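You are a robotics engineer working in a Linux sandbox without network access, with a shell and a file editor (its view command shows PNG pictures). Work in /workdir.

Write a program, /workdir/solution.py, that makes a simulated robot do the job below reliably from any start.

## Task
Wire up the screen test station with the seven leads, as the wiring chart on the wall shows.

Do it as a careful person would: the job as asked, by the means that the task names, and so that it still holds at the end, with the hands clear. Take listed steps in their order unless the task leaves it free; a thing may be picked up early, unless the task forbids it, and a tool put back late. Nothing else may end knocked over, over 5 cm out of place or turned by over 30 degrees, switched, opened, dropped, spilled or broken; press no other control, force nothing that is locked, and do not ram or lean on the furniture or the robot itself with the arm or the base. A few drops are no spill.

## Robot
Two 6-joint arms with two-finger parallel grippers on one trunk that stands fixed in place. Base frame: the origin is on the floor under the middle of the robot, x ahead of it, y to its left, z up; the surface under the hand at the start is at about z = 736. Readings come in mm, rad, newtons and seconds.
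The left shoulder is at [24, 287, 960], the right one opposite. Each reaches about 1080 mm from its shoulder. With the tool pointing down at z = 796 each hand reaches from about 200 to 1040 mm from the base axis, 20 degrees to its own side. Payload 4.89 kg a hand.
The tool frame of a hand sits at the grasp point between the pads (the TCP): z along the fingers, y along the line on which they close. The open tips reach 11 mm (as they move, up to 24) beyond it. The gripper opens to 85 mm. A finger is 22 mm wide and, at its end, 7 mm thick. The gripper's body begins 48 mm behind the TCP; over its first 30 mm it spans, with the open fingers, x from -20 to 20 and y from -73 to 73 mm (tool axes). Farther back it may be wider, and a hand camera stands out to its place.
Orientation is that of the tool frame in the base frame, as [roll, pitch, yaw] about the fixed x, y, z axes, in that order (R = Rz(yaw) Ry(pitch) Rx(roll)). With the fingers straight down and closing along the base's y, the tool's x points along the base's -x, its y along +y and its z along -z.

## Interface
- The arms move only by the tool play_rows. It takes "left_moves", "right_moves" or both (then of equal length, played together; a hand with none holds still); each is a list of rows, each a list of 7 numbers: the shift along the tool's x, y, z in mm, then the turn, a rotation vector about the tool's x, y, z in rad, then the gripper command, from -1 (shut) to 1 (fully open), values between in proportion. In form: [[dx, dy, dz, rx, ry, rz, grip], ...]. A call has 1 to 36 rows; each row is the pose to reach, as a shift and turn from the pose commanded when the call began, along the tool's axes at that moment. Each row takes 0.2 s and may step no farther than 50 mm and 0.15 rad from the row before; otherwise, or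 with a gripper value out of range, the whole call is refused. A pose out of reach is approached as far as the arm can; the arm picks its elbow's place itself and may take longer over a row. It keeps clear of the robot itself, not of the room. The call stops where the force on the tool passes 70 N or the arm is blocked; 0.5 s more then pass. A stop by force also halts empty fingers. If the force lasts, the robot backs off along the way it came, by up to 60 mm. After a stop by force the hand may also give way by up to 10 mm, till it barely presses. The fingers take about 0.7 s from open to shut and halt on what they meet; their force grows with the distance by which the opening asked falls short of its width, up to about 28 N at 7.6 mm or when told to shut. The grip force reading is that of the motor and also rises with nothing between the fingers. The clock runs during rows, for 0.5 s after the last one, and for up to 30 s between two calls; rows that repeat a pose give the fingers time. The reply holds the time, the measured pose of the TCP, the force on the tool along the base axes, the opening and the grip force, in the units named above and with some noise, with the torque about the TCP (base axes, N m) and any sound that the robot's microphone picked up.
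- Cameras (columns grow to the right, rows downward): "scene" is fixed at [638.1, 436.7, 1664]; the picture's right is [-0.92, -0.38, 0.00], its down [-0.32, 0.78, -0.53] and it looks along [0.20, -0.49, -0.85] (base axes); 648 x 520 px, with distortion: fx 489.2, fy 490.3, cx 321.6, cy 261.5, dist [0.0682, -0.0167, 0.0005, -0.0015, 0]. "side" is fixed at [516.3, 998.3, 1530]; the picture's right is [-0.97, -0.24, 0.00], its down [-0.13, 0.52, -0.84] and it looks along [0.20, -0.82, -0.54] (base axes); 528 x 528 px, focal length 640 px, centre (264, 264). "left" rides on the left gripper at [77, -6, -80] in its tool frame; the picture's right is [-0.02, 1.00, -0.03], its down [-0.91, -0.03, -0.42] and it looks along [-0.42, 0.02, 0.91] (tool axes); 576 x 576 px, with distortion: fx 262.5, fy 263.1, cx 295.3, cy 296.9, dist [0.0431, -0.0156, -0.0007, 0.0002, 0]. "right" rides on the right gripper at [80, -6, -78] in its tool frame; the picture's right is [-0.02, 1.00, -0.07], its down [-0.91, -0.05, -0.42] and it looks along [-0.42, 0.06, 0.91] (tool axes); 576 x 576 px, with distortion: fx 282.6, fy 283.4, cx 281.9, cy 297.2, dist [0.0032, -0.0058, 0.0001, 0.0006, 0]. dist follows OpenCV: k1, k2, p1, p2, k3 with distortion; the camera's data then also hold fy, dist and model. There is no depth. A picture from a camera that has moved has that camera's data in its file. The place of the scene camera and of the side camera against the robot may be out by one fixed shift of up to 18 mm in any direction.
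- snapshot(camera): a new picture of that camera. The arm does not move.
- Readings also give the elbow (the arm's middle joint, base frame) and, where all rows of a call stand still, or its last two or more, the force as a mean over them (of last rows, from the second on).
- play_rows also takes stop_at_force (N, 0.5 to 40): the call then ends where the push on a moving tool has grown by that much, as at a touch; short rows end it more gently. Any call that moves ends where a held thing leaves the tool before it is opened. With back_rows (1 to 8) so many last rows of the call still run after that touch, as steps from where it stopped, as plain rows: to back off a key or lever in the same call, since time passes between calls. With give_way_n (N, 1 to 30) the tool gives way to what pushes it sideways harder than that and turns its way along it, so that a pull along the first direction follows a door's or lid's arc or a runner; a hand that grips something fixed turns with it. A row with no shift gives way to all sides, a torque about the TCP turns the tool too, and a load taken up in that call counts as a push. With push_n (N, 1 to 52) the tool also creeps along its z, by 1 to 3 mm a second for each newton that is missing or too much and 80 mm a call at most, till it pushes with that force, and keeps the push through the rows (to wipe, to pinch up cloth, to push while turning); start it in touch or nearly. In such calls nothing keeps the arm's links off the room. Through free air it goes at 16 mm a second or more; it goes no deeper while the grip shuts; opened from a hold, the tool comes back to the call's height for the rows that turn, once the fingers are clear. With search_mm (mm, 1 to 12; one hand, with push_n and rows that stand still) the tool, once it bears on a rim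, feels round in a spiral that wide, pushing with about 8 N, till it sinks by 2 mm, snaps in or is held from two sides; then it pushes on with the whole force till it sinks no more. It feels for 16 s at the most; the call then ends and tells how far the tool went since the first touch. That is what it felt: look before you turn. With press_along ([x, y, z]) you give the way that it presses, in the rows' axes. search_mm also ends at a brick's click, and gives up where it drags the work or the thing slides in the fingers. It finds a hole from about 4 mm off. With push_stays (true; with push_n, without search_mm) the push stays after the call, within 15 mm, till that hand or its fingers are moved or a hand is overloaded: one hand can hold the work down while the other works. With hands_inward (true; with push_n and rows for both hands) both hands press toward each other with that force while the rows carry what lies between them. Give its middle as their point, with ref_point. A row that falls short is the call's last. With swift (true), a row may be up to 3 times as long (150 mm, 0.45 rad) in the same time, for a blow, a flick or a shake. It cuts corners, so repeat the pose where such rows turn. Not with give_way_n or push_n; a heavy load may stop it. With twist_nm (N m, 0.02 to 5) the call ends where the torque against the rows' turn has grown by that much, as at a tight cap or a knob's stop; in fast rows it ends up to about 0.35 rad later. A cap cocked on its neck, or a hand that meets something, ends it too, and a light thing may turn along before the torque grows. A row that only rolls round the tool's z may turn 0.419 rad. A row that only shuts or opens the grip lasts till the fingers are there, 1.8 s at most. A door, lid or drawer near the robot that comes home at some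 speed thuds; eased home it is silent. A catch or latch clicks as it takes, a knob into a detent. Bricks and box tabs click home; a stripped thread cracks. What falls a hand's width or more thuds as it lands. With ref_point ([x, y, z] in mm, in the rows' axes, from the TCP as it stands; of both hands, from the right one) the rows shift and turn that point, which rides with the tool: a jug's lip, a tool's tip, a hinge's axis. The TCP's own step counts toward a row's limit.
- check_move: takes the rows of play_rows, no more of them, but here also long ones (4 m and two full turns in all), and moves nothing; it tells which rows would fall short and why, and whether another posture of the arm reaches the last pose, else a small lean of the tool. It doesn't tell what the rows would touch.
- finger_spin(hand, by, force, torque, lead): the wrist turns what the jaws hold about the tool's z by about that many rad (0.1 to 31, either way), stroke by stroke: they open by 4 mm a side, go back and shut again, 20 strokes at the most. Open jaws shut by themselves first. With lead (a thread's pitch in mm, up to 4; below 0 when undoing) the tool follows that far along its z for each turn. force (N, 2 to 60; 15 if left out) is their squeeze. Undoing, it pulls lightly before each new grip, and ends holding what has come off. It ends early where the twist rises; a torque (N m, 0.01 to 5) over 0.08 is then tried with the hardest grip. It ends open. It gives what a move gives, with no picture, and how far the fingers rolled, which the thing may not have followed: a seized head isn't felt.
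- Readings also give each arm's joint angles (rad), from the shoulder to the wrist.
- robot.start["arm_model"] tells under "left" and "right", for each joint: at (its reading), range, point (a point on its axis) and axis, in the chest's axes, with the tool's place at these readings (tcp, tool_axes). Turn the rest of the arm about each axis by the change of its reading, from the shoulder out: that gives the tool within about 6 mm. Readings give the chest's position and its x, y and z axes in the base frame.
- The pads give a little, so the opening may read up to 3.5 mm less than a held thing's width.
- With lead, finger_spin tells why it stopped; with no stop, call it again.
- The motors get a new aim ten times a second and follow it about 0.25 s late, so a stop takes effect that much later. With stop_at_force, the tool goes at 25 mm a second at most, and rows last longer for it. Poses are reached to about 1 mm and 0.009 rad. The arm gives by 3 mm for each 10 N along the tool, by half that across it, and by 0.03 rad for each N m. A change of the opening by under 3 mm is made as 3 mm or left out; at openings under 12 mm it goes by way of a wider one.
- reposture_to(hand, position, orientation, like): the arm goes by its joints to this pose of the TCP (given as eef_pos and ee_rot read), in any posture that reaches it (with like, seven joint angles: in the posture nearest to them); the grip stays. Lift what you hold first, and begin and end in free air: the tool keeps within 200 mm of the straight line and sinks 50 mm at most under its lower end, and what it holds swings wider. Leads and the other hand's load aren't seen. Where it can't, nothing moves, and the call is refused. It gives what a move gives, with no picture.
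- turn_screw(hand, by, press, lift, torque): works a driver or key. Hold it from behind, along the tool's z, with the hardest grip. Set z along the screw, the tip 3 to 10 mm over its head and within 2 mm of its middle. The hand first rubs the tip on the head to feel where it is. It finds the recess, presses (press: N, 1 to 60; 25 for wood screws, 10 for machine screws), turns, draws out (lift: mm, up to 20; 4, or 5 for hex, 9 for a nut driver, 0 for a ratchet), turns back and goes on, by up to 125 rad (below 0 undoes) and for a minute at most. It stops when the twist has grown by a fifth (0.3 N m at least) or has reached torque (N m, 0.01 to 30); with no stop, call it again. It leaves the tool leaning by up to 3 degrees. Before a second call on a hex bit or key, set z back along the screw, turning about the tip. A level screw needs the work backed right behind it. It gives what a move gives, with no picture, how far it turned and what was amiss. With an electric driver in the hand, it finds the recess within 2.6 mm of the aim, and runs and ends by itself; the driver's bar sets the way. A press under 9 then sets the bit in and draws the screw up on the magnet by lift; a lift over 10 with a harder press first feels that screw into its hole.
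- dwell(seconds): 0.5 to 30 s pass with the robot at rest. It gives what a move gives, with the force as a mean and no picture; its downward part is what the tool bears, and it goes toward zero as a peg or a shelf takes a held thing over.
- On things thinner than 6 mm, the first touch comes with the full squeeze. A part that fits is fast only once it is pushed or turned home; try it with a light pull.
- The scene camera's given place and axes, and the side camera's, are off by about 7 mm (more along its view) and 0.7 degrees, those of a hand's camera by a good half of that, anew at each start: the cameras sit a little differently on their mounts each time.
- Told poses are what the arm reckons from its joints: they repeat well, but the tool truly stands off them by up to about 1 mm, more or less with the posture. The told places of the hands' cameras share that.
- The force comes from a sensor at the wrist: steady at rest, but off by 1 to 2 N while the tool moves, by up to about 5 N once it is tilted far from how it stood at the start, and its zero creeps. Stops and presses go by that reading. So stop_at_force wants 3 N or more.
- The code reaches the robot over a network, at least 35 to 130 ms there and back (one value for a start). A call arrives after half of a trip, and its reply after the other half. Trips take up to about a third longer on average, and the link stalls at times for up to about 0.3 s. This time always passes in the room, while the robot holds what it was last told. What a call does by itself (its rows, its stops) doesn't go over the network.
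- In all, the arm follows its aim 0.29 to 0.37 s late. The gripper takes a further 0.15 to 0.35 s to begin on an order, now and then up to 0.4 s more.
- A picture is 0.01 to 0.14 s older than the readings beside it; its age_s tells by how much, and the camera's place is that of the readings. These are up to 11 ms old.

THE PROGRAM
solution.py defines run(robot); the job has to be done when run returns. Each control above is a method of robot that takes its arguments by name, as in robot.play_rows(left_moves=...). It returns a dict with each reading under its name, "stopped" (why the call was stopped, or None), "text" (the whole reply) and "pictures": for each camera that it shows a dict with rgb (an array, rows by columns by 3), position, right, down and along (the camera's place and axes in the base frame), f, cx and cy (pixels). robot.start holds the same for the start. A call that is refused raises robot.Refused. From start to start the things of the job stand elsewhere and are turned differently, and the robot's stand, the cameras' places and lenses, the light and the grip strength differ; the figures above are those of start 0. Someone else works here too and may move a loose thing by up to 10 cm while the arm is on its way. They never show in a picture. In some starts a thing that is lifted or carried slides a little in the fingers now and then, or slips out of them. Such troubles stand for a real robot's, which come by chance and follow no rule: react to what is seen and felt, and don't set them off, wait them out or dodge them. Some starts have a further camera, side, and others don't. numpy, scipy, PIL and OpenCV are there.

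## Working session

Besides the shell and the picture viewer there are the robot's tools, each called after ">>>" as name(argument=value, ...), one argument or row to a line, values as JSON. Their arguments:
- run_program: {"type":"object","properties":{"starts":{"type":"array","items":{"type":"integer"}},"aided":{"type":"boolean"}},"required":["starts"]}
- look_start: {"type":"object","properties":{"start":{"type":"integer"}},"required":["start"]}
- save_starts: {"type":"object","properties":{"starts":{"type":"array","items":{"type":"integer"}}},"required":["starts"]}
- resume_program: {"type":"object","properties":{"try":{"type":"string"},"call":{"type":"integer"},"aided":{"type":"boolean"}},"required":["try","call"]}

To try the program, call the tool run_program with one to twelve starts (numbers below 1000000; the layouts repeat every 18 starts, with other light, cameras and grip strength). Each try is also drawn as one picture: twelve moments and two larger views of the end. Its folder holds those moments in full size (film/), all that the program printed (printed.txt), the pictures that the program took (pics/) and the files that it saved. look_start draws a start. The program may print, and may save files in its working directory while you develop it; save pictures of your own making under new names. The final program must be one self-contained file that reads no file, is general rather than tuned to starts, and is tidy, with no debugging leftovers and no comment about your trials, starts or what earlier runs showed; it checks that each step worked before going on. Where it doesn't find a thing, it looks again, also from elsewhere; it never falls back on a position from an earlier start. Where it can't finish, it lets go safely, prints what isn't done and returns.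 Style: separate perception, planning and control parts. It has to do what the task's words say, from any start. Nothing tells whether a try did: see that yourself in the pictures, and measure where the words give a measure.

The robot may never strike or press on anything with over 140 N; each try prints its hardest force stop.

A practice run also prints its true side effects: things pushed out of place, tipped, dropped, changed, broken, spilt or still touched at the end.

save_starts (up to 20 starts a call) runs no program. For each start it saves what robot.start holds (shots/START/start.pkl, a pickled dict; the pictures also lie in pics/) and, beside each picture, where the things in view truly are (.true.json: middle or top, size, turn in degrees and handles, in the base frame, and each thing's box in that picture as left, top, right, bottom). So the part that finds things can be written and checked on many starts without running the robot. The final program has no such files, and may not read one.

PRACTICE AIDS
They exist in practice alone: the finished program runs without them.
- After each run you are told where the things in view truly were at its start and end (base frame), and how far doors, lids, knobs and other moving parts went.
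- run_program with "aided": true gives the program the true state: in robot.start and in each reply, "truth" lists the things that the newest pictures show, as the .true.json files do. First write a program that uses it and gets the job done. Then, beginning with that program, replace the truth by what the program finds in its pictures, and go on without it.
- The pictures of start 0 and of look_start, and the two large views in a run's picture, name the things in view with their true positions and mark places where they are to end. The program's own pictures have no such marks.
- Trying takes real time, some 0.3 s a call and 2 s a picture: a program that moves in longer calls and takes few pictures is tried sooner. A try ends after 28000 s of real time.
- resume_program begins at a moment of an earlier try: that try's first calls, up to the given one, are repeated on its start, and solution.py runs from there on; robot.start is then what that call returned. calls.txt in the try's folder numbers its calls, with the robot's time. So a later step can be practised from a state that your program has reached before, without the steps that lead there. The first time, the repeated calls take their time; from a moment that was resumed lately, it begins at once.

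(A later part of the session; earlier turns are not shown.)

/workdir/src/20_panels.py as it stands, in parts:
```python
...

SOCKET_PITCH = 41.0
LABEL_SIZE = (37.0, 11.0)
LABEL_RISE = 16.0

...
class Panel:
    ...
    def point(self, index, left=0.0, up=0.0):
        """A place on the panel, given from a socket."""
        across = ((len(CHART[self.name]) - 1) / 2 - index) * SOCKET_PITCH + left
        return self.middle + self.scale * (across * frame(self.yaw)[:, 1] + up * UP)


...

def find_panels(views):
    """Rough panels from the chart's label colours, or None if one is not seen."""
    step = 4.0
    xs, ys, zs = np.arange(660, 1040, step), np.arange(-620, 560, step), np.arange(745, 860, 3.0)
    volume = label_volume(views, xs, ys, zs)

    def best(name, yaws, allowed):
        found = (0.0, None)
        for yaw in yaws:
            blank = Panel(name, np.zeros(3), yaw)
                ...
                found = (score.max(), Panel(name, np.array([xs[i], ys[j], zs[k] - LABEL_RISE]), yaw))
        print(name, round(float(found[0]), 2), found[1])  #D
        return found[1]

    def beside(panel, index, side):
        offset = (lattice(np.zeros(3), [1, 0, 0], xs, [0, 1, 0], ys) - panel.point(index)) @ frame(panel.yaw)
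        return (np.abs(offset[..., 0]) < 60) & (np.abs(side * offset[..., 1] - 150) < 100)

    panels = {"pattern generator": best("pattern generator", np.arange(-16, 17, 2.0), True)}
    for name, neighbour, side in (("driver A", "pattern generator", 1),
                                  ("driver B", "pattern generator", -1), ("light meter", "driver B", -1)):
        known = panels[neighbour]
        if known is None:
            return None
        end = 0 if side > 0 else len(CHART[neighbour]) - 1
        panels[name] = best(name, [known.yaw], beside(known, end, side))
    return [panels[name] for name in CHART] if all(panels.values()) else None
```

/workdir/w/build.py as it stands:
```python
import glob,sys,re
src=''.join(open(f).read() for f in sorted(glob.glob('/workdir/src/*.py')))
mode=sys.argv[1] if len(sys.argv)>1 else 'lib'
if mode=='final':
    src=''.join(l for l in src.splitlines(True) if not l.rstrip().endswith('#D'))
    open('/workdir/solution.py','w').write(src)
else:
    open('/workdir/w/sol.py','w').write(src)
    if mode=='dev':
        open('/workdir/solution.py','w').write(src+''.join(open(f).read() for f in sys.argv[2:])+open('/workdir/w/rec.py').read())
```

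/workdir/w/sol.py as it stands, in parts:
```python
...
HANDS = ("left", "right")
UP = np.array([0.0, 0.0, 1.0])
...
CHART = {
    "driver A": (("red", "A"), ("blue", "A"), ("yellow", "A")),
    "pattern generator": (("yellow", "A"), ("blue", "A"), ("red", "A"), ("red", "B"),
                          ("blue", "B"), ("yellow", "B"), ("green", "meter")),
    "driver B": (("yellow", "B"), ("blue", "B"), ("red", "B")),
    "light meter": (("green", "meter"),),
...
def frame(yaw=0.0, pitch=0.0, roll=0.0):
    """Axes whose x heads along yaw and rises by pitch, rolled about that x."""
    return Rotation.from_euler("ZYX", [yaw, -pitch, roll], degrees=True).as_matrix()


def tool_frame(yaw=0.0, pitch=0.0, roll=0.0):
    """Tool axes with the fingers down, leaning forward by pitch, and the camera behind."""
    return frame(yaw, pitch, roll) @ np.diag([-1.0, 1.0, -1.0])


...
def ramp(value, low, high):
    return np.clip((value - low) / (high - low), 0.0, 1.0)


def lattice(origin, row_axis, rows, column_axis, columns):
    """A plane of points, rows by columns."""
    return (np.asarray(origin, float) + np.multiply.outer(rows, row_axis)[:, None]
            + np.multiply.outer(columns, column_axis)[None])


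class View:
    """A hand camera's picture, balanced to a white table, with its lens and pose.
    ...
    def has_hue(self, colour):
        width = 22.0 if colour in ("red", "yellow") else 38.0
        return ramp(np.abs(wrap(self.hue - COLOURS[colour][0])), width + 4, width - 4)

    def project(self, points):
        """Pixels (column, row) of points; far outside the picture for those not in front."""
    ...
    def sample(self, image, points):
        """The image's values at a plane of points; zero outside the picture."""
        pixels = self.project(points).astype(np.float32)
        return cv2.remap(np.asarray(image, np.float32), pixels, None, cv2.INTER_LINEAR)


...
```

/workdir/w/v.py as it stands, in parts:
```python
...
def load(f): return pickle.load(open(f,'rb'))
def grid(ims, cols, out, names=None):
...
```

View /workdir/w/o.png

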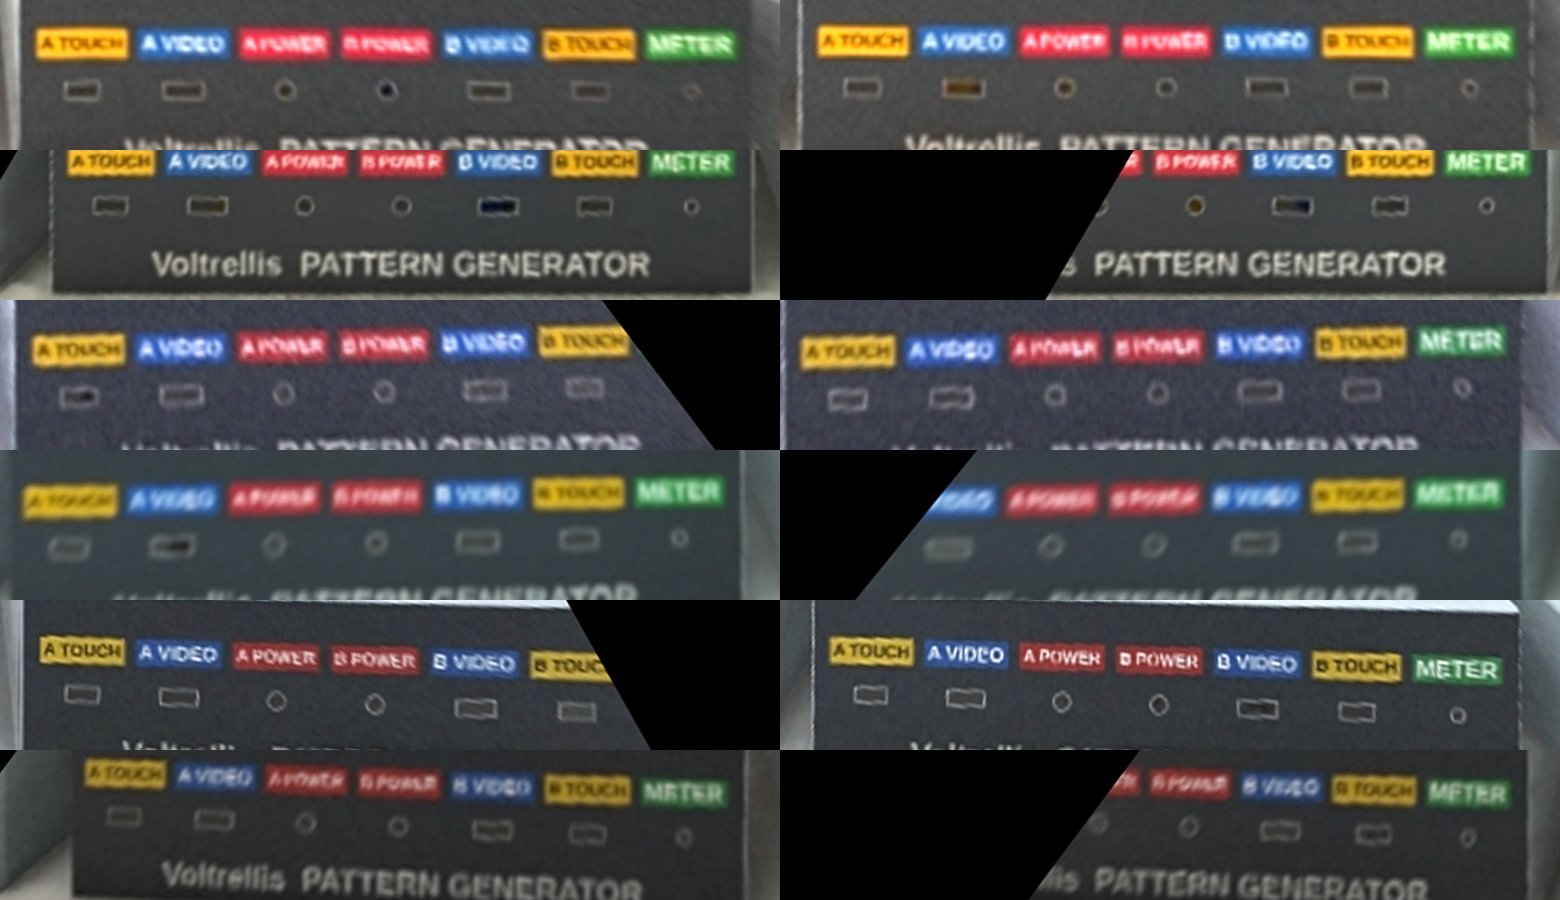

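```bash
cd /workdir; python3 - <<'E'
s=open('src/20_panels.py').read()
s=s.replace("SOCKET_PITCH = 41.0","SOCKET_PITCH = 40.0").replace("(37.0, 11.0)","(36.0, 12.0)").replace("LABEL_RISE = 16.0","LABEL_RISE = 18.0")
s=s.replace('''def find_panels(views):
    """Rough panels from the chart's label colours, or None if one is not seen."""''','''def find_panels(views, names):
    """Rough panels by name, from the chart's label colours; None if one is not seen."""''')
i=s.index('    panels = {"pattern generator": best')
s=s[:i]+'''    panels = {"pattern generator": best("pattern generator", np.arange(-16, 17, 2.0), True)}
    for name, neighbour, side in (("driver A", "pattern generator", 1),
                                  ("driver B", "pattern generator", -1), ("light meter", "driver B", -1)):
        known = panels.get(neighbour)
        if name in names and known is not None:
            end = 0 if side > 0 else len(CHART[neighbour]) - 1
            panels[name] = best(name, [known.yaw], beside(known, end, side))
    return {name: panels[name] for name in names} if all(panels.get(name) for name in names) else None
'''
open('src/20_panels.py','w').write(s)
E
cat > src/50_control.py <<'E'


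# --------------------------------------------------------------------------------------
# Control
# --------------------------------------------------------------------------------------

class Arm:
    """One arm with its gripper and camera. readings is shared by both arms."""

    def __init__(self, robot, hand, readings):
        self.robot, self.hand, self.readings = robot, hand, readings
        self.side = 1.0 if hand == "left" else -1.0
        self.opening = 85.0
        self.mount = np.zeros(6)
        self.sounds = []
        self.eye = self.axes.T @ (self.look().position - self.position)

    @property
    def position(self):
        return np.array(self.readings[self.hand + "_eef_pos"], float)

    @property
    def axes(self):
        return Rotation.from_euler("xyz", self.readings[self.hand + "_ee_rot"]).as_matrix()

    @property
    def force(self):
        return np.array(self.readings[self.hand + "_contact_force"], float)

    @property
    def width(self):
        return float(self.readings[self.hand + "_grip_width"])

    def look(self):
        return View(self.robot.snapshot(camera=self.hand)["pictures"][self.hand], self.mount)

    def play(self, steps, **options):
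        """Play (shift, turn) steps in the tool's axes; returns why they stopped, or None."""
        grip = float(np.clip(self.opening / 42.5 - 1.0, -1.0, 1.0))
        rows = [[*map(float, shift), *map(float, turn), grip] for shift, turn in steps]
        reply = self.robot.play_rows(**{self.hand + "_moves": rows}, **options)
        self.readings.update(reply)
        self.sounds += [line for line in reply["text"].splitlines() if line.startswith("heard")]
        return reply["stopped"]

    def follow(self, poses, stride=40.0, rest=1, **options):
        """Go through (position, axes) poses in straight lines, then rest for some rows."""
        origin, axes = self.position, self.axes
        path, here, turned = [], origin, axes
        for there, target in poses:
            turn = Rotation.from_matrix(turned.T @ target).as_rotvec()
            count = int(max(np.linalg.norm(there - here) / stride, np.linalg.norm(turn) / 0.12)) + 1
            path += [(here + share * (there - here), turned @ Rotation.from_rotvec(share * turn).as_matrix())
                     for share in np.arange(1, count + 1) / count]
            here, turned = there, target
        path += path[-1:] * rest
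        for first in range(0, len(path), 36):
            part = path[first:first + 36]
            stopped = self.play([(axes.T @ (place - origin), Rotation.from_matrix(axes.T @ turned).as_rotvec())
                                 for place, turned in part], **options)
            if stopped:
                return stopped
            origin, axes = part[-1]
        return None

    def move(self, position, axes, **options):
        return self.follow([(np.asarray(position, float), axes)], **options)

    def shift(self, offset, **options):
        return self.move(self.position + offset, self.axes, **options)

    def grip(self, opening):
        self.opening = opening
        return self.play([(np.zeros(3), np.zeros(3))] * 2)

    def look_from(self, eye, axes):
        """A picture with the camera at eye and the tool in these axes."""
        self.move(eye - axes @ self.eye, axes)
        return self.look()
E
cat > w/rec.py <<'E'


class _Rec:
    def __init__(s, robot):
        s._r = robot; s.start = robot.start; s.Refused = robot.Refused; s.n = 0
        s.f = open('log.pkl', 'wb'); s._save('start', {}, robot.start); s.t = 0.
    def _save(s, name, kw, r):
        import pickle
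        r = dict(r); r['pictures'] = {c: dict(p, rgb=cv2.imencode('.png', np.asarray(p['rgb']), [cv2.IMWRITE_PNG_COMPRESSION, 1])[1]) for c, p in r.get('pictures', {}).items() if name != 'start'}
        pickle.dump((name, kw, r), s.f); s.f.flush()
    def __getattr__(s, name):
        def call(**kw):
            r = getattr(s._r, name)(**kw); s.n += 1; s._save(name, kw, r); s.t = r.get('time', s.t); return r
        return call
_run = run
def run(robot):
    import builtins, time
    t0 = time.time()
    rec = _Rec(robot); out = open('debug.txt', 'w')
    def pr(*a):
        builtins.print(f'[{rec.n} {rec.t:.0f}s]', *a, file=out, flush=True)
        if str(a[0]).startswith(('!', 'Not done', 'All ')): builtins.print(f'[{rec.n}]', *a)
    globals()['print'] = pr
    np.set_printoptions(precision=1, suppress=True, linewidth=200, legacy='1.25')
    _run(rec)
    builtins.print('real', round(time.time() - t0), 'cpu', round(time.process_time()))
E
cat >> w/v.py <<'E'
def loadlog(d,pics=True):
    out=[]
    with open(d+'/log.pkl','rb') as f:
        while True:
            try: n,kw,r=pickle.load(f)
            except (EOFError,pickle.UnpicklingError): break
            if pics:
                for p in r.get('pictures',{}).values(): p['rgb']=cv2.imdecode(p['rgb'],1)
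            out.append((n,kw,r))
    return out
def pic(L,i):
    p=dict(list(L[i][2]['pictures'].values())[0])
    if p['rgb'].ndim!=3: p['rgb']=cv2.imdecode(p['rgb'],1)
    return p
np.set_printoptions(precision=1, suppress=True, linewidth=200, legacy='1.25')
E
cat > w/x1.py <<'E'

PANELS_OF = {"left": ("driver A", "pattern generator"), "right": ("pattern generator", "driver B", "light meter")}
def run(robot):
    readings = dict(robot.start)
    arms = [Arm(robot, h, readings) for h in HANDS]
    for arm in arms:
        arm.opening = 10
        arm.move([560, arm.side*430, 1020], tool_frame())
    for arm in arms:
        views = [arm.look_from(np.array([620, arm.side*y, 990.]), tool_frame(0, 25)) for y in (330, 180, 30)]
        P = list(find_panels(views, PANELS_OF[arm.hand]).values())
        if arm.hand == 'left': outer, inner = P[0].point(0), P[1].point(4)
        else: outer, inner = P[-1].point(0), P[0].point(2)
        for share, yaw, pitch, roll in ((.85,0,35,0),(.7,-40,35,0),(.6,-30,20,30),(.5,0,10,0),(.5,0,42,0),(.4,30,20,-30),(.4,45,35,0),(.3,15,30,25),(.3,-15,30,-25),(.1,0,35,0)):
            target = outer + share*(inner-outer) + 10*UP
            axes = tool_frame(arm.side*yaw, pitch, arm.side*roll)
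            eye = target - 195*axes @ [-0.44, 0, 0.9]
            arm.look_from(eye, axes)
            print(arm.position, arm.position + axes@arm.eye - eye, arm.readings['stopped'])
        arm.move([560, arm.side*430, 1020], tool_frame())
E
python3 w/build.py dev w/x1.py
```

```text
(no output)
```

>>> run_program(
  starts=[0,3,7,8],
)

```text
start 0: the program ran to its end; ended at 66 s after 58 calls; force stops 0; side effects: none; picture: runs/005_start0/film.png
truly, at the start (base frame, mm): blue video lead middle [684.0, 284.0, 739.0]; blue plug middle [809.0, 279.0, 742.0], turned -95.0 degrees; blue plug middle [801.0, 254.0, 742.0], turned -94.0 degrees; red power lead middle [625.0, 155.0, 739.0]; red plug middle [728.0, 182.0, 742.0], turned -81.0 degrees; red plug middle [755.0, 101.0, 742.0], turned -121.0 degrees; yellow touch lead middle [658.0, 74.0, 739.0]; yellow plug middle [786.0, 45.0, 741.0], turned -113.0 degrees; yellow plug middle [760.0, 18.0, 741.0], turned -107.0 degrees; blue video lead middle [636.0, 1.0, 739.0]; blue plug middle [776.0, -26.0, 742.0], turned -103.0 degrees; blue plug middle [718.0, -64.0, 742.0], turned -105.0 degrees; red power lead middle [577.0, -153.0, 739.0]; red plug middle [702.0, -127.0, 742.0], turned -81.0 degrees; red plug middle [694.0, -153.0, 742.0], turned -73.0 degrees; green meter lead middle [610.0, -232.0, 740.0]
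truly, at the end (base frame, mm): blue video lead middle [684.0, 284.0, 739.0]; blue plug middle [809.0, 279.0, 742.0], turned -95.0 degrees; blue plug middle [801.0, 254.0, 742.0], turned -94.0 degrees; red power lead middle [625.0, 155.0, 739.0]; red plug middle [728.0, 182.0, 742.0], turned -81.0 degrees; red plug middle [755.0, 101.0, 742.0], turned -121.0 degrees; yellow touch lead middle [658.0, 74.0, 739.0]; yellow plug middle [786.0, 45.0, 741.0], turned -113.0 degrees; yellow plug middle [760.0, 18.0, 741.0], turned -107.0 degrees; blue video lead middle [636.0, 1.0, 739.0]; blue plug middle [776.0, -26.0, 742.0], turned -103.0 degrees; blue plug middle [718.0, -64.0, 742.0], turned -105.0 degrees; red power lead middle [577.0, -153.0, 739.0]; red plug middle [702.0, -127.0, 742.0], turned -81.0 degrees; red plug middle [694.0, -153.0, 742.0], turned -73.0 degrees; green meter lead middle [610.0, -232.0, 740.0]
real 53 cpu 2

start 3: the program ran to its end; ended at 66 s after 58 calls; force stops 0; side effects: none; picture: runs/005_start3/film.png
truly, at the start (base frame, mm): blue video lead middle [692.0, 251.0, 738.0]; blue plug middle [756.0, 341.0, 738.0], turned -33.0 degrees; blue plug middle [825.0, 292.0, 738.0], turned -75.0 degrees; red power lead middle [638.0, 228.0, 735.0]; red plug middle [758.0, 192.0, 739.0], turned -117.0 degrees; red plug middle [737.0, 151.0, 739.0], turned -117.0 degrees; yellow touch lead middle [715.0, 116.0, 735.0]; yellow plug middle [832.0, 133.0, 738.0], turned -98.0 degrees; yellow plug middle [841.0, 75.0, 738.0], turned -101.0 degrees; blue video lead middle [711.0, 38.0, 735.0]; blue plug middle [841.0, 15.0, 738.0], turned -124.0 degrees; blue plug middle [811.0, -18.0, 738.0], turned -102.0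 degrees; red power lead middle [669.0, -94.0, 736.0]; red plug middle [793.0, -77.0, 739.0], turned -93.0 degrees; red plug middle [791.0, -122.0, 739.0], turned -95.0 degrees; green meter lead middle [682.0, -136.0, 736.0]
truly, at the end (base frame, mm): blue video lead middle [692.0, 251.0, 738.0]; blue plug middle [756.0, 341.0, 738.0], turned -33.0 degrees; blue plug middle [825.0, 292.0, 738.0], turned -75.0 degrees; red power lead middle [638.0, 228.0, 735.0]; red plug middle [758.0, 192.0, 739.0], turned -117.0 degrees; red plug middle [737.0, 151.0, 739.0], turned -117.0 degrees; yellow touch lead middle [715.0, 116.0, 735.0]; yellow plug middle [832.0, 133.0, 738.0], turned -98.0 degrees; yellow plug middle [841.0, 75.0, 738.0], turned -101.0 degrees; blue video lead middle [711.0, 38.0, 735.0]; blue plug middle [841.0, 15.0, 738.0], turned -124.0 degrees; blue plug middle [811.0, -18.0, 738.0], turned -102.0 degrees; red power lead middle [669.0, -94.0, 736.0]; red plug middle [793.0, -77.0, 739.0], turned -93.0 degrees; red plug middle [791.0, -122.0, 739.0], turned -95.0 degrees; green meter lead middle [682.0, -136.0, 736.0]
real 53 cpu 2

start 7: the program ran to its end; ended at 65 s after 58 calls; force stops 0; side effects: none; picture: runs/005_start7/film.png
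truly, at the start (base frame, mm): blue video lead middle [617.0, 290.0, 745.0]; blue plug middle [716.0, 247.0, 747.0], turned -95.0 degrees; blue plug middle [745.0, 309.0, 747.0], turned -103.0 degrees; red power lead middle [651.0, 107.0, 745.0]; red plug middle [757.0, 175.0, 748.0], turned -63.0 degrees; red plug middle [778.0, 112.0, 748.0], turned -84.0 degrees; yellow touch lead middle [607.0, 45.0, 747.0]; yellow plug middle [732.0, 82.0, 747.0], turned -84.0 degrees; yellow plug middle [724.0, 38.0, 747.0], turned -80.0 degrees; blue video lead middle [587.0, -21.0, 745.0]; blue plug middle [705.0, -17.0, 747.0], turned -97.0 degrees; blue plug middle [711.0, -62.0, 747.0], turned -104.0 degrees; red power lead middle [632.0, -173.0, 744.0]; red plug middle [746.0, -125.0, 748.0], turned -60.0 degrees; red plug middle [751.0, -167.0, 748.0], turned -94.0 degrees; green meter lead middle [638.0, -241.0, 744.0]
truly, at the end (base frame, mm): blue video lead middle [617.0, 290.0, 745.0]; blue plug middle [716.0, 247.0, 747.0], turned -95.0 degrees; blue plug middle [745.0, 309.0, 747.0], turned -103.0 degrees; red power lead middle [651.0, 107.0, 745.0]; red plug middle [757.0, 175.0, 748.0], turned -63.0 degrees; red plug middle [778.0, 112.0, 748.0], turned -84.0 degrees; yellow touch lead middle [607.0, 45.0, 747.0]; yellow plug middle [732.0, 82.0, 747.0], turned -84.0 degrees; yellow plug middle [724.0, 38.0, 747.0], turned -80.0 degrees; blue video lead middle [587.0, -21.0, 745.0]; blue plug middle [705.0, -17.0, 747.0], turned -97.0 degrees; blue plug middle [711.0, -62.0, 747.0], turned -104.0 degrees; red power lead middle [632.0, -173.0, 744.0]; red plug middle [746.0, -125.0, 748.0], turned -60.0 degrees; red plug middle [751.0, -167.0, 748.0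], turned -94.0 degrees; green meter lead middle [638.0, -241.0, 744.0]
real 53 cpu 2

start 8: the program ran to its end; ended at 65 s after 58 calls; force stops 0; side effects: none; picture: runs/005_start8/film.png
truly, at the start (base frame, mm): blue video lead middle [675.0, 291.0, 746.0]; blue plug middle [792.0, 365.0, 748.0], turned -43.0 degrees; blue plug middle [746.0, 353.0, 748.0], turned -37.0 degrees; red power lead middle [615.0, 230.0, 746.0]; red plug middle [734.0, 205.0, 749.0], turned -112.0 degrees; red plug middle [729.0, 181.0, 749.0], turned -105.0 degrees; yellow touch lead middle [610.0, 152.0, 745.0]; yellow plug middle [739.0, 117.0, 748.0], turned -100.0 degrees; yellow plug middle [699.0, 85.0, 748.0], turned -110.0 degrees; blue video lead middle [640.0, 10.0, 746.0]; blue plug middle [761.0, 32.0, 748.0], turned -89.0 degrees; blue plug middle [764.0, -14.0, 748.0], turned -86.0 degrees; red power lead middle [566.0, -30.0, 745.0]; red plug middle [689.0, -10.0, 749.0], turned -93.0 degrees; red plug middle [688.0, -59.0, 749.0], turned -92.0 degrees; green meter lead middle [502.0, -178.0, 745.0]
truly, at the end (base frame, mm): blue video lead middle [675.0, 291.0, 746.0]; blue plug middle [792.0, 365.0, 748.0], turned -43.0 degrees; blue plug middle [746.0, 353.0, 748.0], turned -37.0 degrees; red power lead middle [615.0, 230.0, 746.0]; red plug middle [734.0, 205.0, 749.0], turned -112.0 degrees; red plug middle [729.0, 181.0, 749.0], turned -105.0 degrees; yellow touch lead middle [610.0, 152.0, 745.0]; yellow plug middle [739.0, 117.0, 748.0], turned -100.0 degrees; yellow plug middle [699.0, 85.0, 748.0], turned -110.0 degrees; blue video lead middle [640.0, 10.0, 746.0]; blue plug middle [761.0, 32.0, 748.0], turned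 -89.0 degrees; blue plug middle [764.0, -14.0, 748.0], turned -86.0 degrees; red power lead middle [566.0, -30.0, 745.0]; red plug middle [689.0, -10.0, 749.0], turned -93.0 degrees; red plug middle [688.0, -59.0, 749.0], turned -92.0 degrees; green meter lead middle [502.0, -178.0, 745.0]
real 53 cpu 2
```

```bash
cd /workdir; ls -l --time-style=full-iso runs/005*/log.pkl; df -h . | tail -1; cut -c1-110 runs/005_start3/debug.txt | head -13; python3 -c "
import sys; sys.path.insert(0,'w')
from v import *
L=loadlog('runs/005_start7'); n=[i for i,l in enumerate(L) if l[0]=='snapshot'][2:]
n=n[:13:2]+n[13:]
grid([cv2.resize(pic(L,i)['rgb'][::-1,::-1],None,fx=.55,fy=.55,interpolation=cv2.INTER_AREA)[:240] for i in n],5,'w/o.png',n)
"
```

```text
-rw-r--r-- 1 agent agent 13139376 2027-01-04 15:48:10.955717538 +0000 runs/005_start0/log.pkl
-rw-r--r-- 1 agent agent 12454080 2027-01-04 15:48:12.072102607 +0000 runs/005_start3/log.pkl
-rw-r--r-- 1 agent agent 13062233 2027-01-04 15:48:12.897132497 +0000 runs/005_start7/log.pkl
-rw-r--r-- 1 agent agent 12508723 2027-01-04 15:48:13.921673560 +0000 runs/005_start8/log.pkl
/dev/vda        252G  1.8G   80G   3% /
[10 10s] pattern generator 0.95 Panel(name='pattern generator', middle=array([872.,  48., 775.]), yaw=4.0, sca
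[10 10s] driver A 0.96 Panel(name='driver A', middle=array([860., 288., 772.]), yaw=4.0, scale=1.0)
[12 12s] [814.   55.3 861.4] [1.1 0.3 0.2] None
[14 14s] [822.8 141.2 860.8] [-0.6 -0.1  0. ] None
[16 17s] [814.5 109.7 861.1] [-0.2  0.   0.6] None
[18 19s] [844.6 167.  878.3] [-0.1  0.1  0.3] None
[20 21s] [797.5 166.6 852.2] [-0.3 -0.3 -0.2] None
[22 23s] [812.2 224.6 861.1] [0.4 0.1 0.2] None
[24 25s] [823.2 157.5 859.2] [ 0.1  0.2 -0.7] None
[26 27s] [827.4 178.6 857.1] [ 0.1 -0.6  0.9] None
[28 30s] [826.1 283.4 855.8] [-0.3  0.4 -1.2] None
[30 32s] [798.9 294.5 859.6] [-0.8 -0.3  0.6] None
[37 41s] pattern generator 0.65 Panel(name='pattern generator', middle=array([888.,  44., 778.]), yaw=4.0, sca
```

View /workdir/w/o.png

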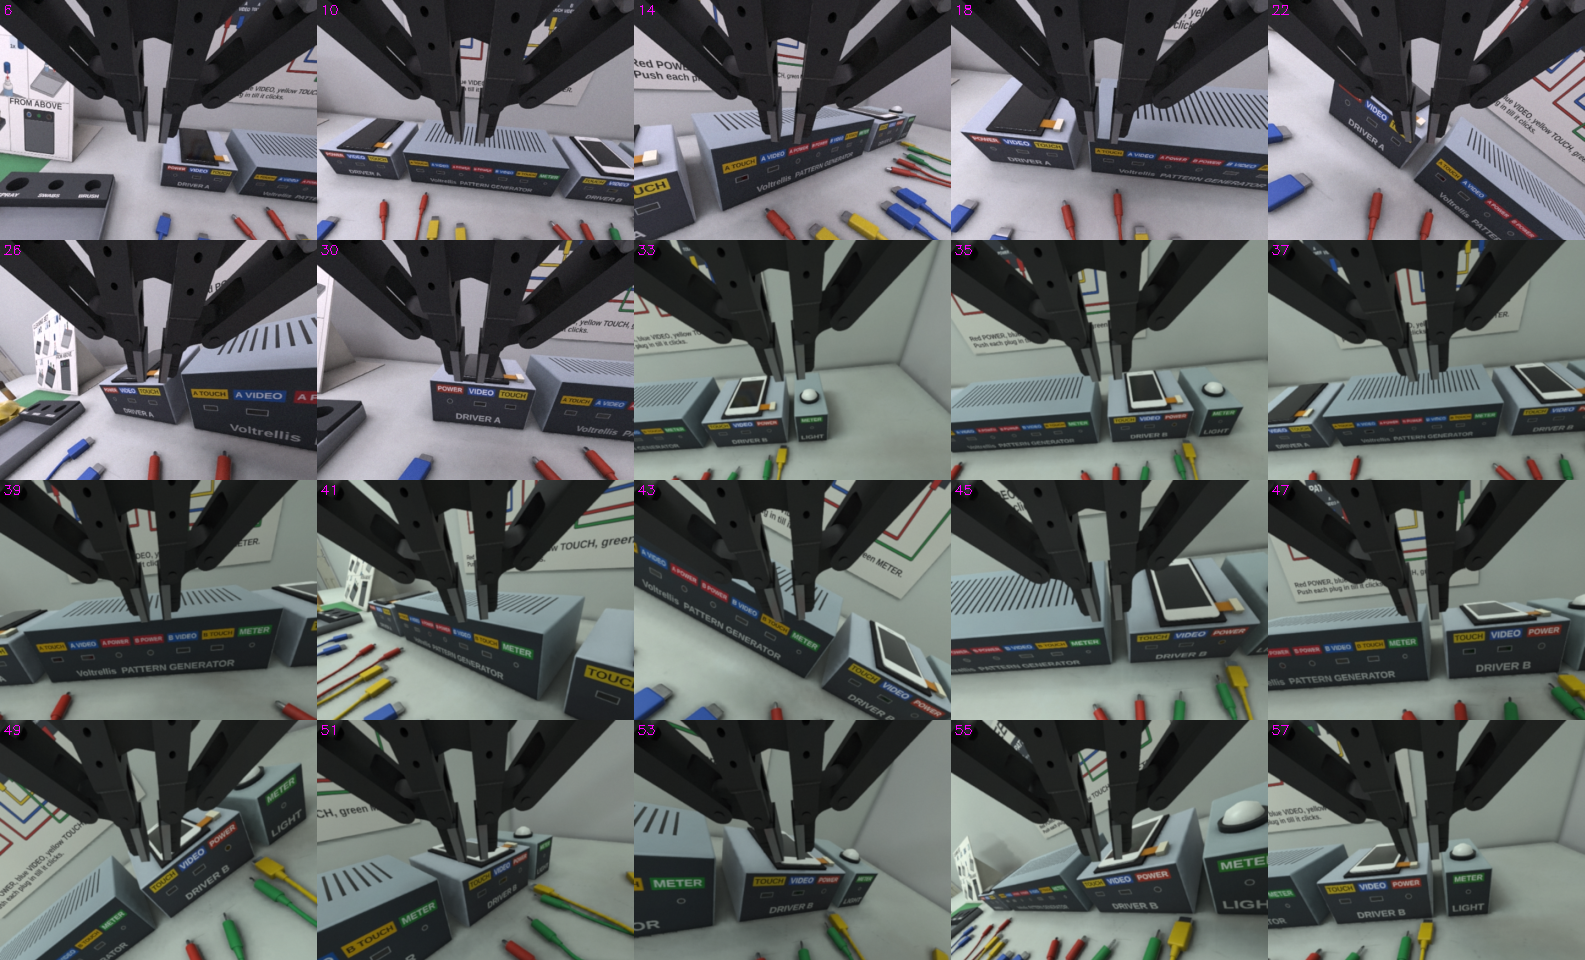

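```bash
cd /workdir; cat >> src/20_panels.py <<'E'


SOCKET_RIMS = {"red": (6.8, 6.8), "yellow": (13.0, 5.6), "green": (4.8, 4.8), "blue": (15.2, 5.6)}


def panel_patch(view, image, panel, index, up, half_size, cell):
    """The image as seen squarely on a panel, around a place above a socket."""
    lefts, ups = (np.arange(-round(half / cell), round(half / cell) + 1) * cell for half in half_size)
    return view.sample(image, lattice(panel.point(index, 0, up), UP * panel.scale, ups,
                                      frame(panel.yaw)[:, 1] * panel.scale, lefts))


def mark_template(colour, mark, cell):
    """What a socket's label or its bright rim looks like."""
    width, height = LABEL_SIZE if mark == "label" else SOCKET_RIMS[colour]
    margin = (3.0, 3.0) if mark == "label" else (2.5, 2.5)
    left, up = np.meshgrid(*(np.arange(-round(half / cell), round(half / cell) + 1) * cell
                             for half in (width / 2 + margin[0], height / 2 + margin[1])))
    if width == height:
        outside = np.hypot(left, up) - width / 2
    else:
        outside = np.maximum(np.abs(left) - width / 2, np.abs(up) - height / 2)
    shape = ramp(outside, 0.8, -0.8) if mark == "label" else np.exp(-0.5 * (outside / 0.6) ** 2)
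    return shape.astype(np.float32)


def locate_mark(view, panel, index, mark, reach):
    """The pixel of a label's or socket's middle, sought within reach of its place, or None."""
    colour = CHART[panel.name][index][0]
    cell, up, least = (0.5, LABEL_RISE, 0.6) if mark == "label" else (0.2, 0.0, 0.45)
    template = mark_template(colour, mark, cell)
    half_size = np.array(template.shape[::-1]) // 2 * cell + reach
    image = view.value
    if mark == "label":
        image = view.has_hue(colour) * ramp(view.chroma, 0.06, 0.2)
    scores = cv2.matchTemplate(panel_patch(view, image, panel, index, up, half_size, cell),
                               template, cv2.TM_CCOEFF_NORMED)
    row, column = np.unravel_index(scores.argmax(), scores.shape)
    if scores.max() < least or not (0 < row < len(scores) - 1 and 0 < column < scores.shape[1] - 1):
        return None

    def peak(line, at):
        before, top, after = line[at - 1:at + 2]
        return (at - (len(line) - 1) / 2 + (before - after) / min(2 * (before - 2 * top + after), -1e-9)) * cell

    left, up = peak(scores[row], column), up + peak(scores[:, column], row)
    ends = view.project([panel.point(index, left + side * (half_size[0] - reach), up) for side in (-1, 1)])
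    if ends.min() < 0 or ends.max() > len(view.value) - 1:
        return None
    return view.project(panel.point(index, left, up))


def calibrate(views, panels):
    """Refine the panels and the camera's mount together; returns each socket's sightings."""
    panels = list(panels.values())
    mount = views[0].mount

    def adopt(values):
        mount[:] = values[:6]
        for panel, own in zip(panels, values[7:].reshape(-1, 4)):
            panel.middle, panel.yaw, panel.scale = own[:3].copy(), own[3], values[6]

    def errors(values, sightings):
        adopt(values)
        yaws = values[10::4]
        parts = [0.3 * mount / [4, 4, 6, 0.5, 0.5, 0.5], 0.3 * np.diff(yaws)]
        for view, marks in sightings:
            points = [panel.point(index, 0, up) for panel, index, up, _ in marks]
            parts.append((view.project(points) - [pixel for *_, pixel in marks]).ravel())
        return np.concatenate(parts)

    for mark, reach in (("label", 20.0), ("label", 8.0), ("socket", 3.0), ("socket", 1.6)):
        sightings = []
        for view in views:
            marks = []
            for panel in panels:
                for index in range(len(CHART[panel.name])):
                    sight = panel.point(index) - view.position
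                    squareness = sight @ frame(panel.yaw)[:, 0] / (sight @ sight)
                    if squareness * view.focal[0] > (0.35 if mark == "label" else 0.5):
                        pixel = locate_mark(view, panel, index, mark, reach)
                        if pixel is not None:
                            marks.append((panel, index, LABEL_RISE * (mark == "label"), pixel))
            sightings += [(view, marks)] if marks else []
        values = np.concatenate([mount, [panels[0].scale], *([*panel.middle, panel.yaw] for panel in panels)])
        fit = optimize.least_squares(errors, values, args=(sightings,), loss="soft_l1", x_scale="jac",
                                     f_scale=1.0 if mark == "label" else 0.3, max_nfev=40)
        adopt(fit.x)
    print("calib", len(fit.fun) // 2, "rms", np.sqrt(np.mean(fit.fun ** 2)).round(2), np.median(np.abs(fit.fun)).round(2), mount, round(panels[0].scale, 3), [(p.middle, round(p.yaw, 2)) for p in panels])  #D
    return [sum((seen, place) == (panel, index) for _, marks in sightings for seen, place, *_ in marks)
            for panel in panels for index in range(len(CHART[panel.name]))]
E
cat > w/t4.py <<'E'
import sys,time; sys.path.insert(0,'w')
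from v import *
from sol import *
import sol
PANELS_OF = {"left": ("driver A", "pattern generator"), "right": ("pattern generator", "driver B", "light meter")}
ims=[]
for s in (0,3,7,8):
    L=loadlog(f'runs/005_start{s}'); n=[i for i,l in enumerate(L) if l[0]=='snapshot'][2:]
    for h,k in (('left',n[:13]),('right',n[13:])):
        m=np.zeros(6); V=[View(pic(L,i),m) for i in k]
        sol.print=lambda *a:0
        P=find_panels(V[:3],PANELS_OF[h]); t=time.time(); del sol.print
        print(s,h,calibrate(V,P),round(time.time()-t,1))
        if s in (0,8) and h=='left':
            for i in (0,1,2,6):
                p=P['pattern generator']; im=np.mean([panel_patch(v,v.rgb,p,i,10,(20,17),.1) for v in V[2:6]],0)[::-1,::-1]*350; ims.append(im)
                g=im.mean(2); c=g[262:279].mean(0); r=g[:,195:206].mean(1)
                print('   rim',(c[100:190].argmax()+100-200)/10,(c[210:300].argmax()+10)/10,(270-r[220:260].argmax()-220)/10,(270-r[280:320].argmax()-280)/10)
grid(ims,4,'w/o.png')
E
python3 w/build.py; python3 w/t4.py | sed 's/array//g'
```

```text
calib 79 rms 0.4 0.14 [-0.1  2.4  1.1  0.   0.1  0.2] 0.991 [(([847.7, 212.3, 776.3]), -3.53), (([831.8, -27. , 776. ]), -3.79)]
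0 left [6, 9, 12, 12, 11, 8, 7, 6, 3, 2] 1.6
   rim -6.7 6.9 3.2 -3.2
   rim -7.6 7.8 3.3 -3.0
   rim -3.5 3.5 3.5 -3.6
   rim -2.6 2.5 2.1 -2.5
calib 85 rms 0.42 0.19 [ 4.5 -3.4  2.4 -0.2 -0.3  0.3] 0.992 [(([831.2, -27.3, 775.5]), -4.01), (([ 814.4, -266.8,  775.7]), -4.27), (([ 807. , -381.8,  775.1]), -4.27)]
0 right [2, 4, 4, 7, 9, 9, 11, 11, 10, 10, 4] 1.8
calib 87 rms 0.39 0.16 [-1.8  2.9  6.4 -0.3  0.1 -0.3] 1.016 [(([865.3, 284.4, 772.4]), 4.75), (([884. ,  45.3, 772.1]), 4.4)]
3 left [9, 10, 10, 13, 11, 10, 8, 6, 4, 3] 1.7
calib 88 rms 0.47 0.14 [ 0.1 -5.4 -0.9  0.1 -0.2 -0.2] 1.015 [(([884. ,  45. , 772.5]), 4.13), (([ 901.3, -194.2,  772.6]), 4.02), (([ 910.4, -309.3,  772.3]), 4.02)]
3 right [2, 2, 4, 7, 8, 9, 12, 13, 11, 11, 5] 2.1
calib 81 rms 0.36 0.12 [-0.6  2.9  4.4  0.3 -0.2  0.2] 1.008 [(([828.8, 249.3, 780.5]), -0.8), (([824. ,   9.3, 780.5]), -1.12)]
7 left [7, 9, 11, 12, 11, 9, 7, 6, 3, 3] 1.8
calib 86 rms 0.45 0.18 [-3.   1.5  1.2  0.   0.5  0.2] 1.008 [(([824. ,   9.9, 780.3]), -1.33), (([ 818.2, -230. ,  780.9]), -1.4), (([ 816.3, -345.1,  780.4]), -1.4)]
7 right [2, 2, 4, 7, 8, 9, 11, 12, 11, 10, 6] 1.8
calib 89 rms 0.41 0.12 [ 3.   1.2  2.4 -0.1 -0.4  0.1] 0.982 [(([824.5, 277.8, 780.7]), 0.36), (([824.5,  38. , 780.5]), -0.06)]
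8 left [9, 10, 11, 13, 12, 9, 8, 8, 3, 3] 1.7
   rim -6.6 6.9 3.0 -3.0
   rim -7.9 7.8 3.0 -3.2
   rim -3.6 3.4 3.4 -3.4
   rim -2.5 2.5 2.4 -2.4
calib 79 rms 0.4 0.17 [ 3.4 -5.2  2.2  0.   0.  -0. ] 0.986 [(([826.2,  37.4, 781. ]), -0.42), (([ 824.4, -203.2,  781.3]), -0.53), (([ 824.4, -318.5,  780.9]), -0.53)]
8 right [1, 2, 3, 6, 7, 9, 10, 12, 10, 9, 6] 1.9
```

View /workdir/w/o.png

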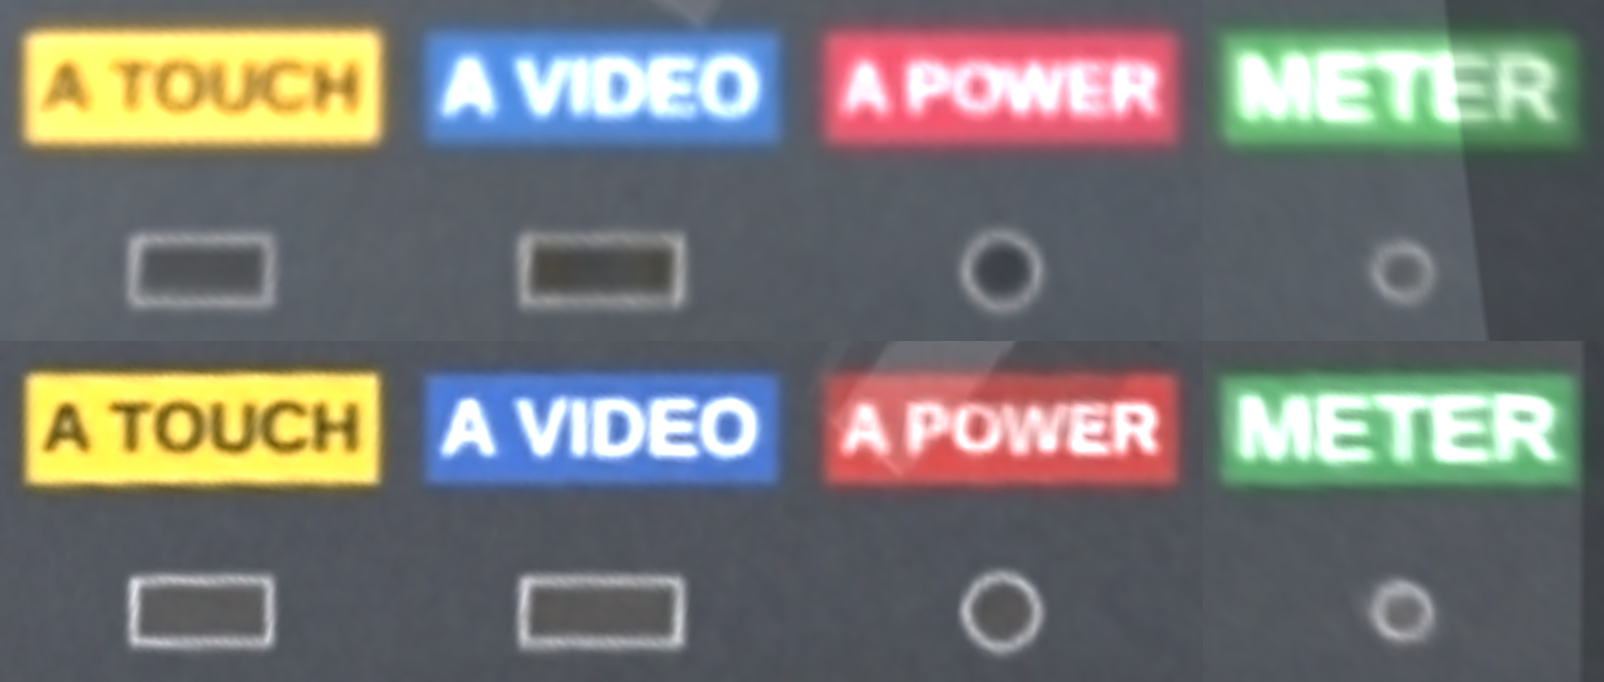

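```bash
cd /workdir; sed -i 's/^SOCKET_RIMS.*/SOCKET_RIMS = {"red": (7.0, 7.0), "yellow": (13.6, 6.2), "green": (5.0, 5.0), "blue": (15.6, 6.2)}/; s/(36.0, 12.0)/(35.2, 11.0)/' src/20_panels.py
cat > w/x2.py <<'E'

def run(robot):
    readings = dict(robot.start)
    L, R = [Arm(robot, h, readings) for h in HANDS]
    for arm,(x,y,yaw) in ((L,(728,182,9)),(L,(718,-64,-15)),(R,(745,-425,0)),(R,(735,-240,-25))):
        if arm is R and y==-425: L.move([560,430,1020],tool_frame())
        c=np.array([x,y,741.])
        for dy,pitch,d,t in ((0,-10,165,0.18),(60*(-arm.side),30,130,0.3),(80*(-arm.side),45,130,0.4)):
            axes=tool_frame(yaw+dy,pitch)
            arm.look_from(c-d*axes@[-t,0,np.sqrt(1-t*t)],axes); print(arm.position,arm.readings['stopped'])
        arm.move([x-30,y,900],tool_frame())
E
python3 w/build.py dev w/x2.py
```

```text
(no output)
```

>>> run_program(
  starts=[0],
)

```text
start 0: the program ran to its end; ended at 46 s after 31 calls; force stops 0; side effects: none; picture: runs/006_start0/film.png
truly, at the start (base frame, mm): blue video lead middle [684.0, 284.0, 739.0]; blue plug middle [809.0, 279.0, 742.0], turned -95.0 degrees; blue plug middle [801.0, 254.0, 742.0], turned -94.0 degrees; red power lead middle [625.0, 155.0, 739.0]; red plug middle [728.0, 182.0, 742.0], turned -81.0 degrees; red plug middle [755.0, 101.0, 742.0], turned -121.0 degrees; yellow touch lead middle [658.0, 74.0, 739.0]; yellow plug middle [786.0, 45.0, 741.0], turned -113.0 degrees; yellow plug middle [760.0, 18.0, 741.0], turned -107.0 degrees; blue video lead middle [636.0, 1.0, 739.0]; blue plug middle [776.0, -26.0, 742.0], turned -103.0 degrees; blue plug middle [718.0, -64.0, 742.0], turned -105.0 degrees; red power lead middle [577.0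, -153.0, 739.0]; red plug middle [702.0, -127.0, 742.0], turned -81.0 degrees; red plug middle [694.0, -153.0, 742.0], turned -73.0 degrees; green meter lead middle [610.0, -232.0, 740.0]
truly, at the end (base frame, mm): blue video lead middle [684.0, 284.0, 739.0]; blue plug middle [809.0, 279.0, 742.0], turned -95.0 degrees; blue plug middle [801.0, 254.0, 742.0], turned -94.0 degrees; red power lead middle [625.0, 155.0, 739.0]; red plug middle [728.0, 182.0, 742.0], turned -81.0 degrees; red plug middle [755.0, 101.0, 742.0], turned -121.0 degrees; yellow touch lead middle [658.0, 74.0, 739.0]; yellow plug middle [786.0, 45.0, 741.0], turned -113.0 degrees; yellow plug middle [760.0, 18.0, 741.0], turned -107.0 degrees; blue video lead middle [636.0, 1.0, 739.0]; blue plug middle [776.0, -26.0, 742.0], turned -103.0 degrees; blue plug middle [718.0, -64.0, 742.0], turned -105.0 degrees; red power lead middle [577.0, -153.0, 739.0]; red plug middle [702.0, -127.0, 742.0], turned -81.0 degrees; red plug middle [694.0, -153.0, 742.0], turned -73.0 degrees; green meter lead middle [610.0, -232.0, 740.0]
real 33 cpu 1
```

```bash
cd /workdir; cat > w/t5.py <<'E'
import sys,time; sys.path.insert(0,'w')
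from v import *
from sol import *
L=loadlog('runs/006_start0'); n=[i for i,l in enumerate(L) if l[0]=='snapshot'][2:]
M=[np.array([-0.1,2.4,1.1,0,.1,.2]),np.array([4.5,-3.4,2.4,-.2,-.3,.3])]
ims=[]
for k,(x,y,yaw) in enumerate(((728,182,9),(718,-64,-15),(748,-428,2),(735,-255,-22))):
    V=[View(pic(L,i),M[k//2]) for i in n[3*k:3*k+3]]; F=frame(yaw); c=np.array([x,y,741.5])
    a=np.arange(-400,400)*.1; b=np.arange(-180,180)*.1
    for im in (V[0].sample(V[0].rgb,lattice(c,-F[:,1],b,F[:,0],a)),V[2].sample(V[2].rgb,lattice(c,-UP,b,F[:,0],a))):
        im=im*200; im[:8,::50]=0; im[:16,::100]=0; im[30::50,:8]=0; ims.append(im)
grid(ims,2,'w/o.png')
E
python3 w/t5.py; cat runs/006_start0/debug.txt | grep -v None
```

```text
[23 33s] [ 744.8 -403.8  799.1] stopped in row 2 (right hand): the arm was blocked (forearm on something outside); the commanded pose is now the measured one
```

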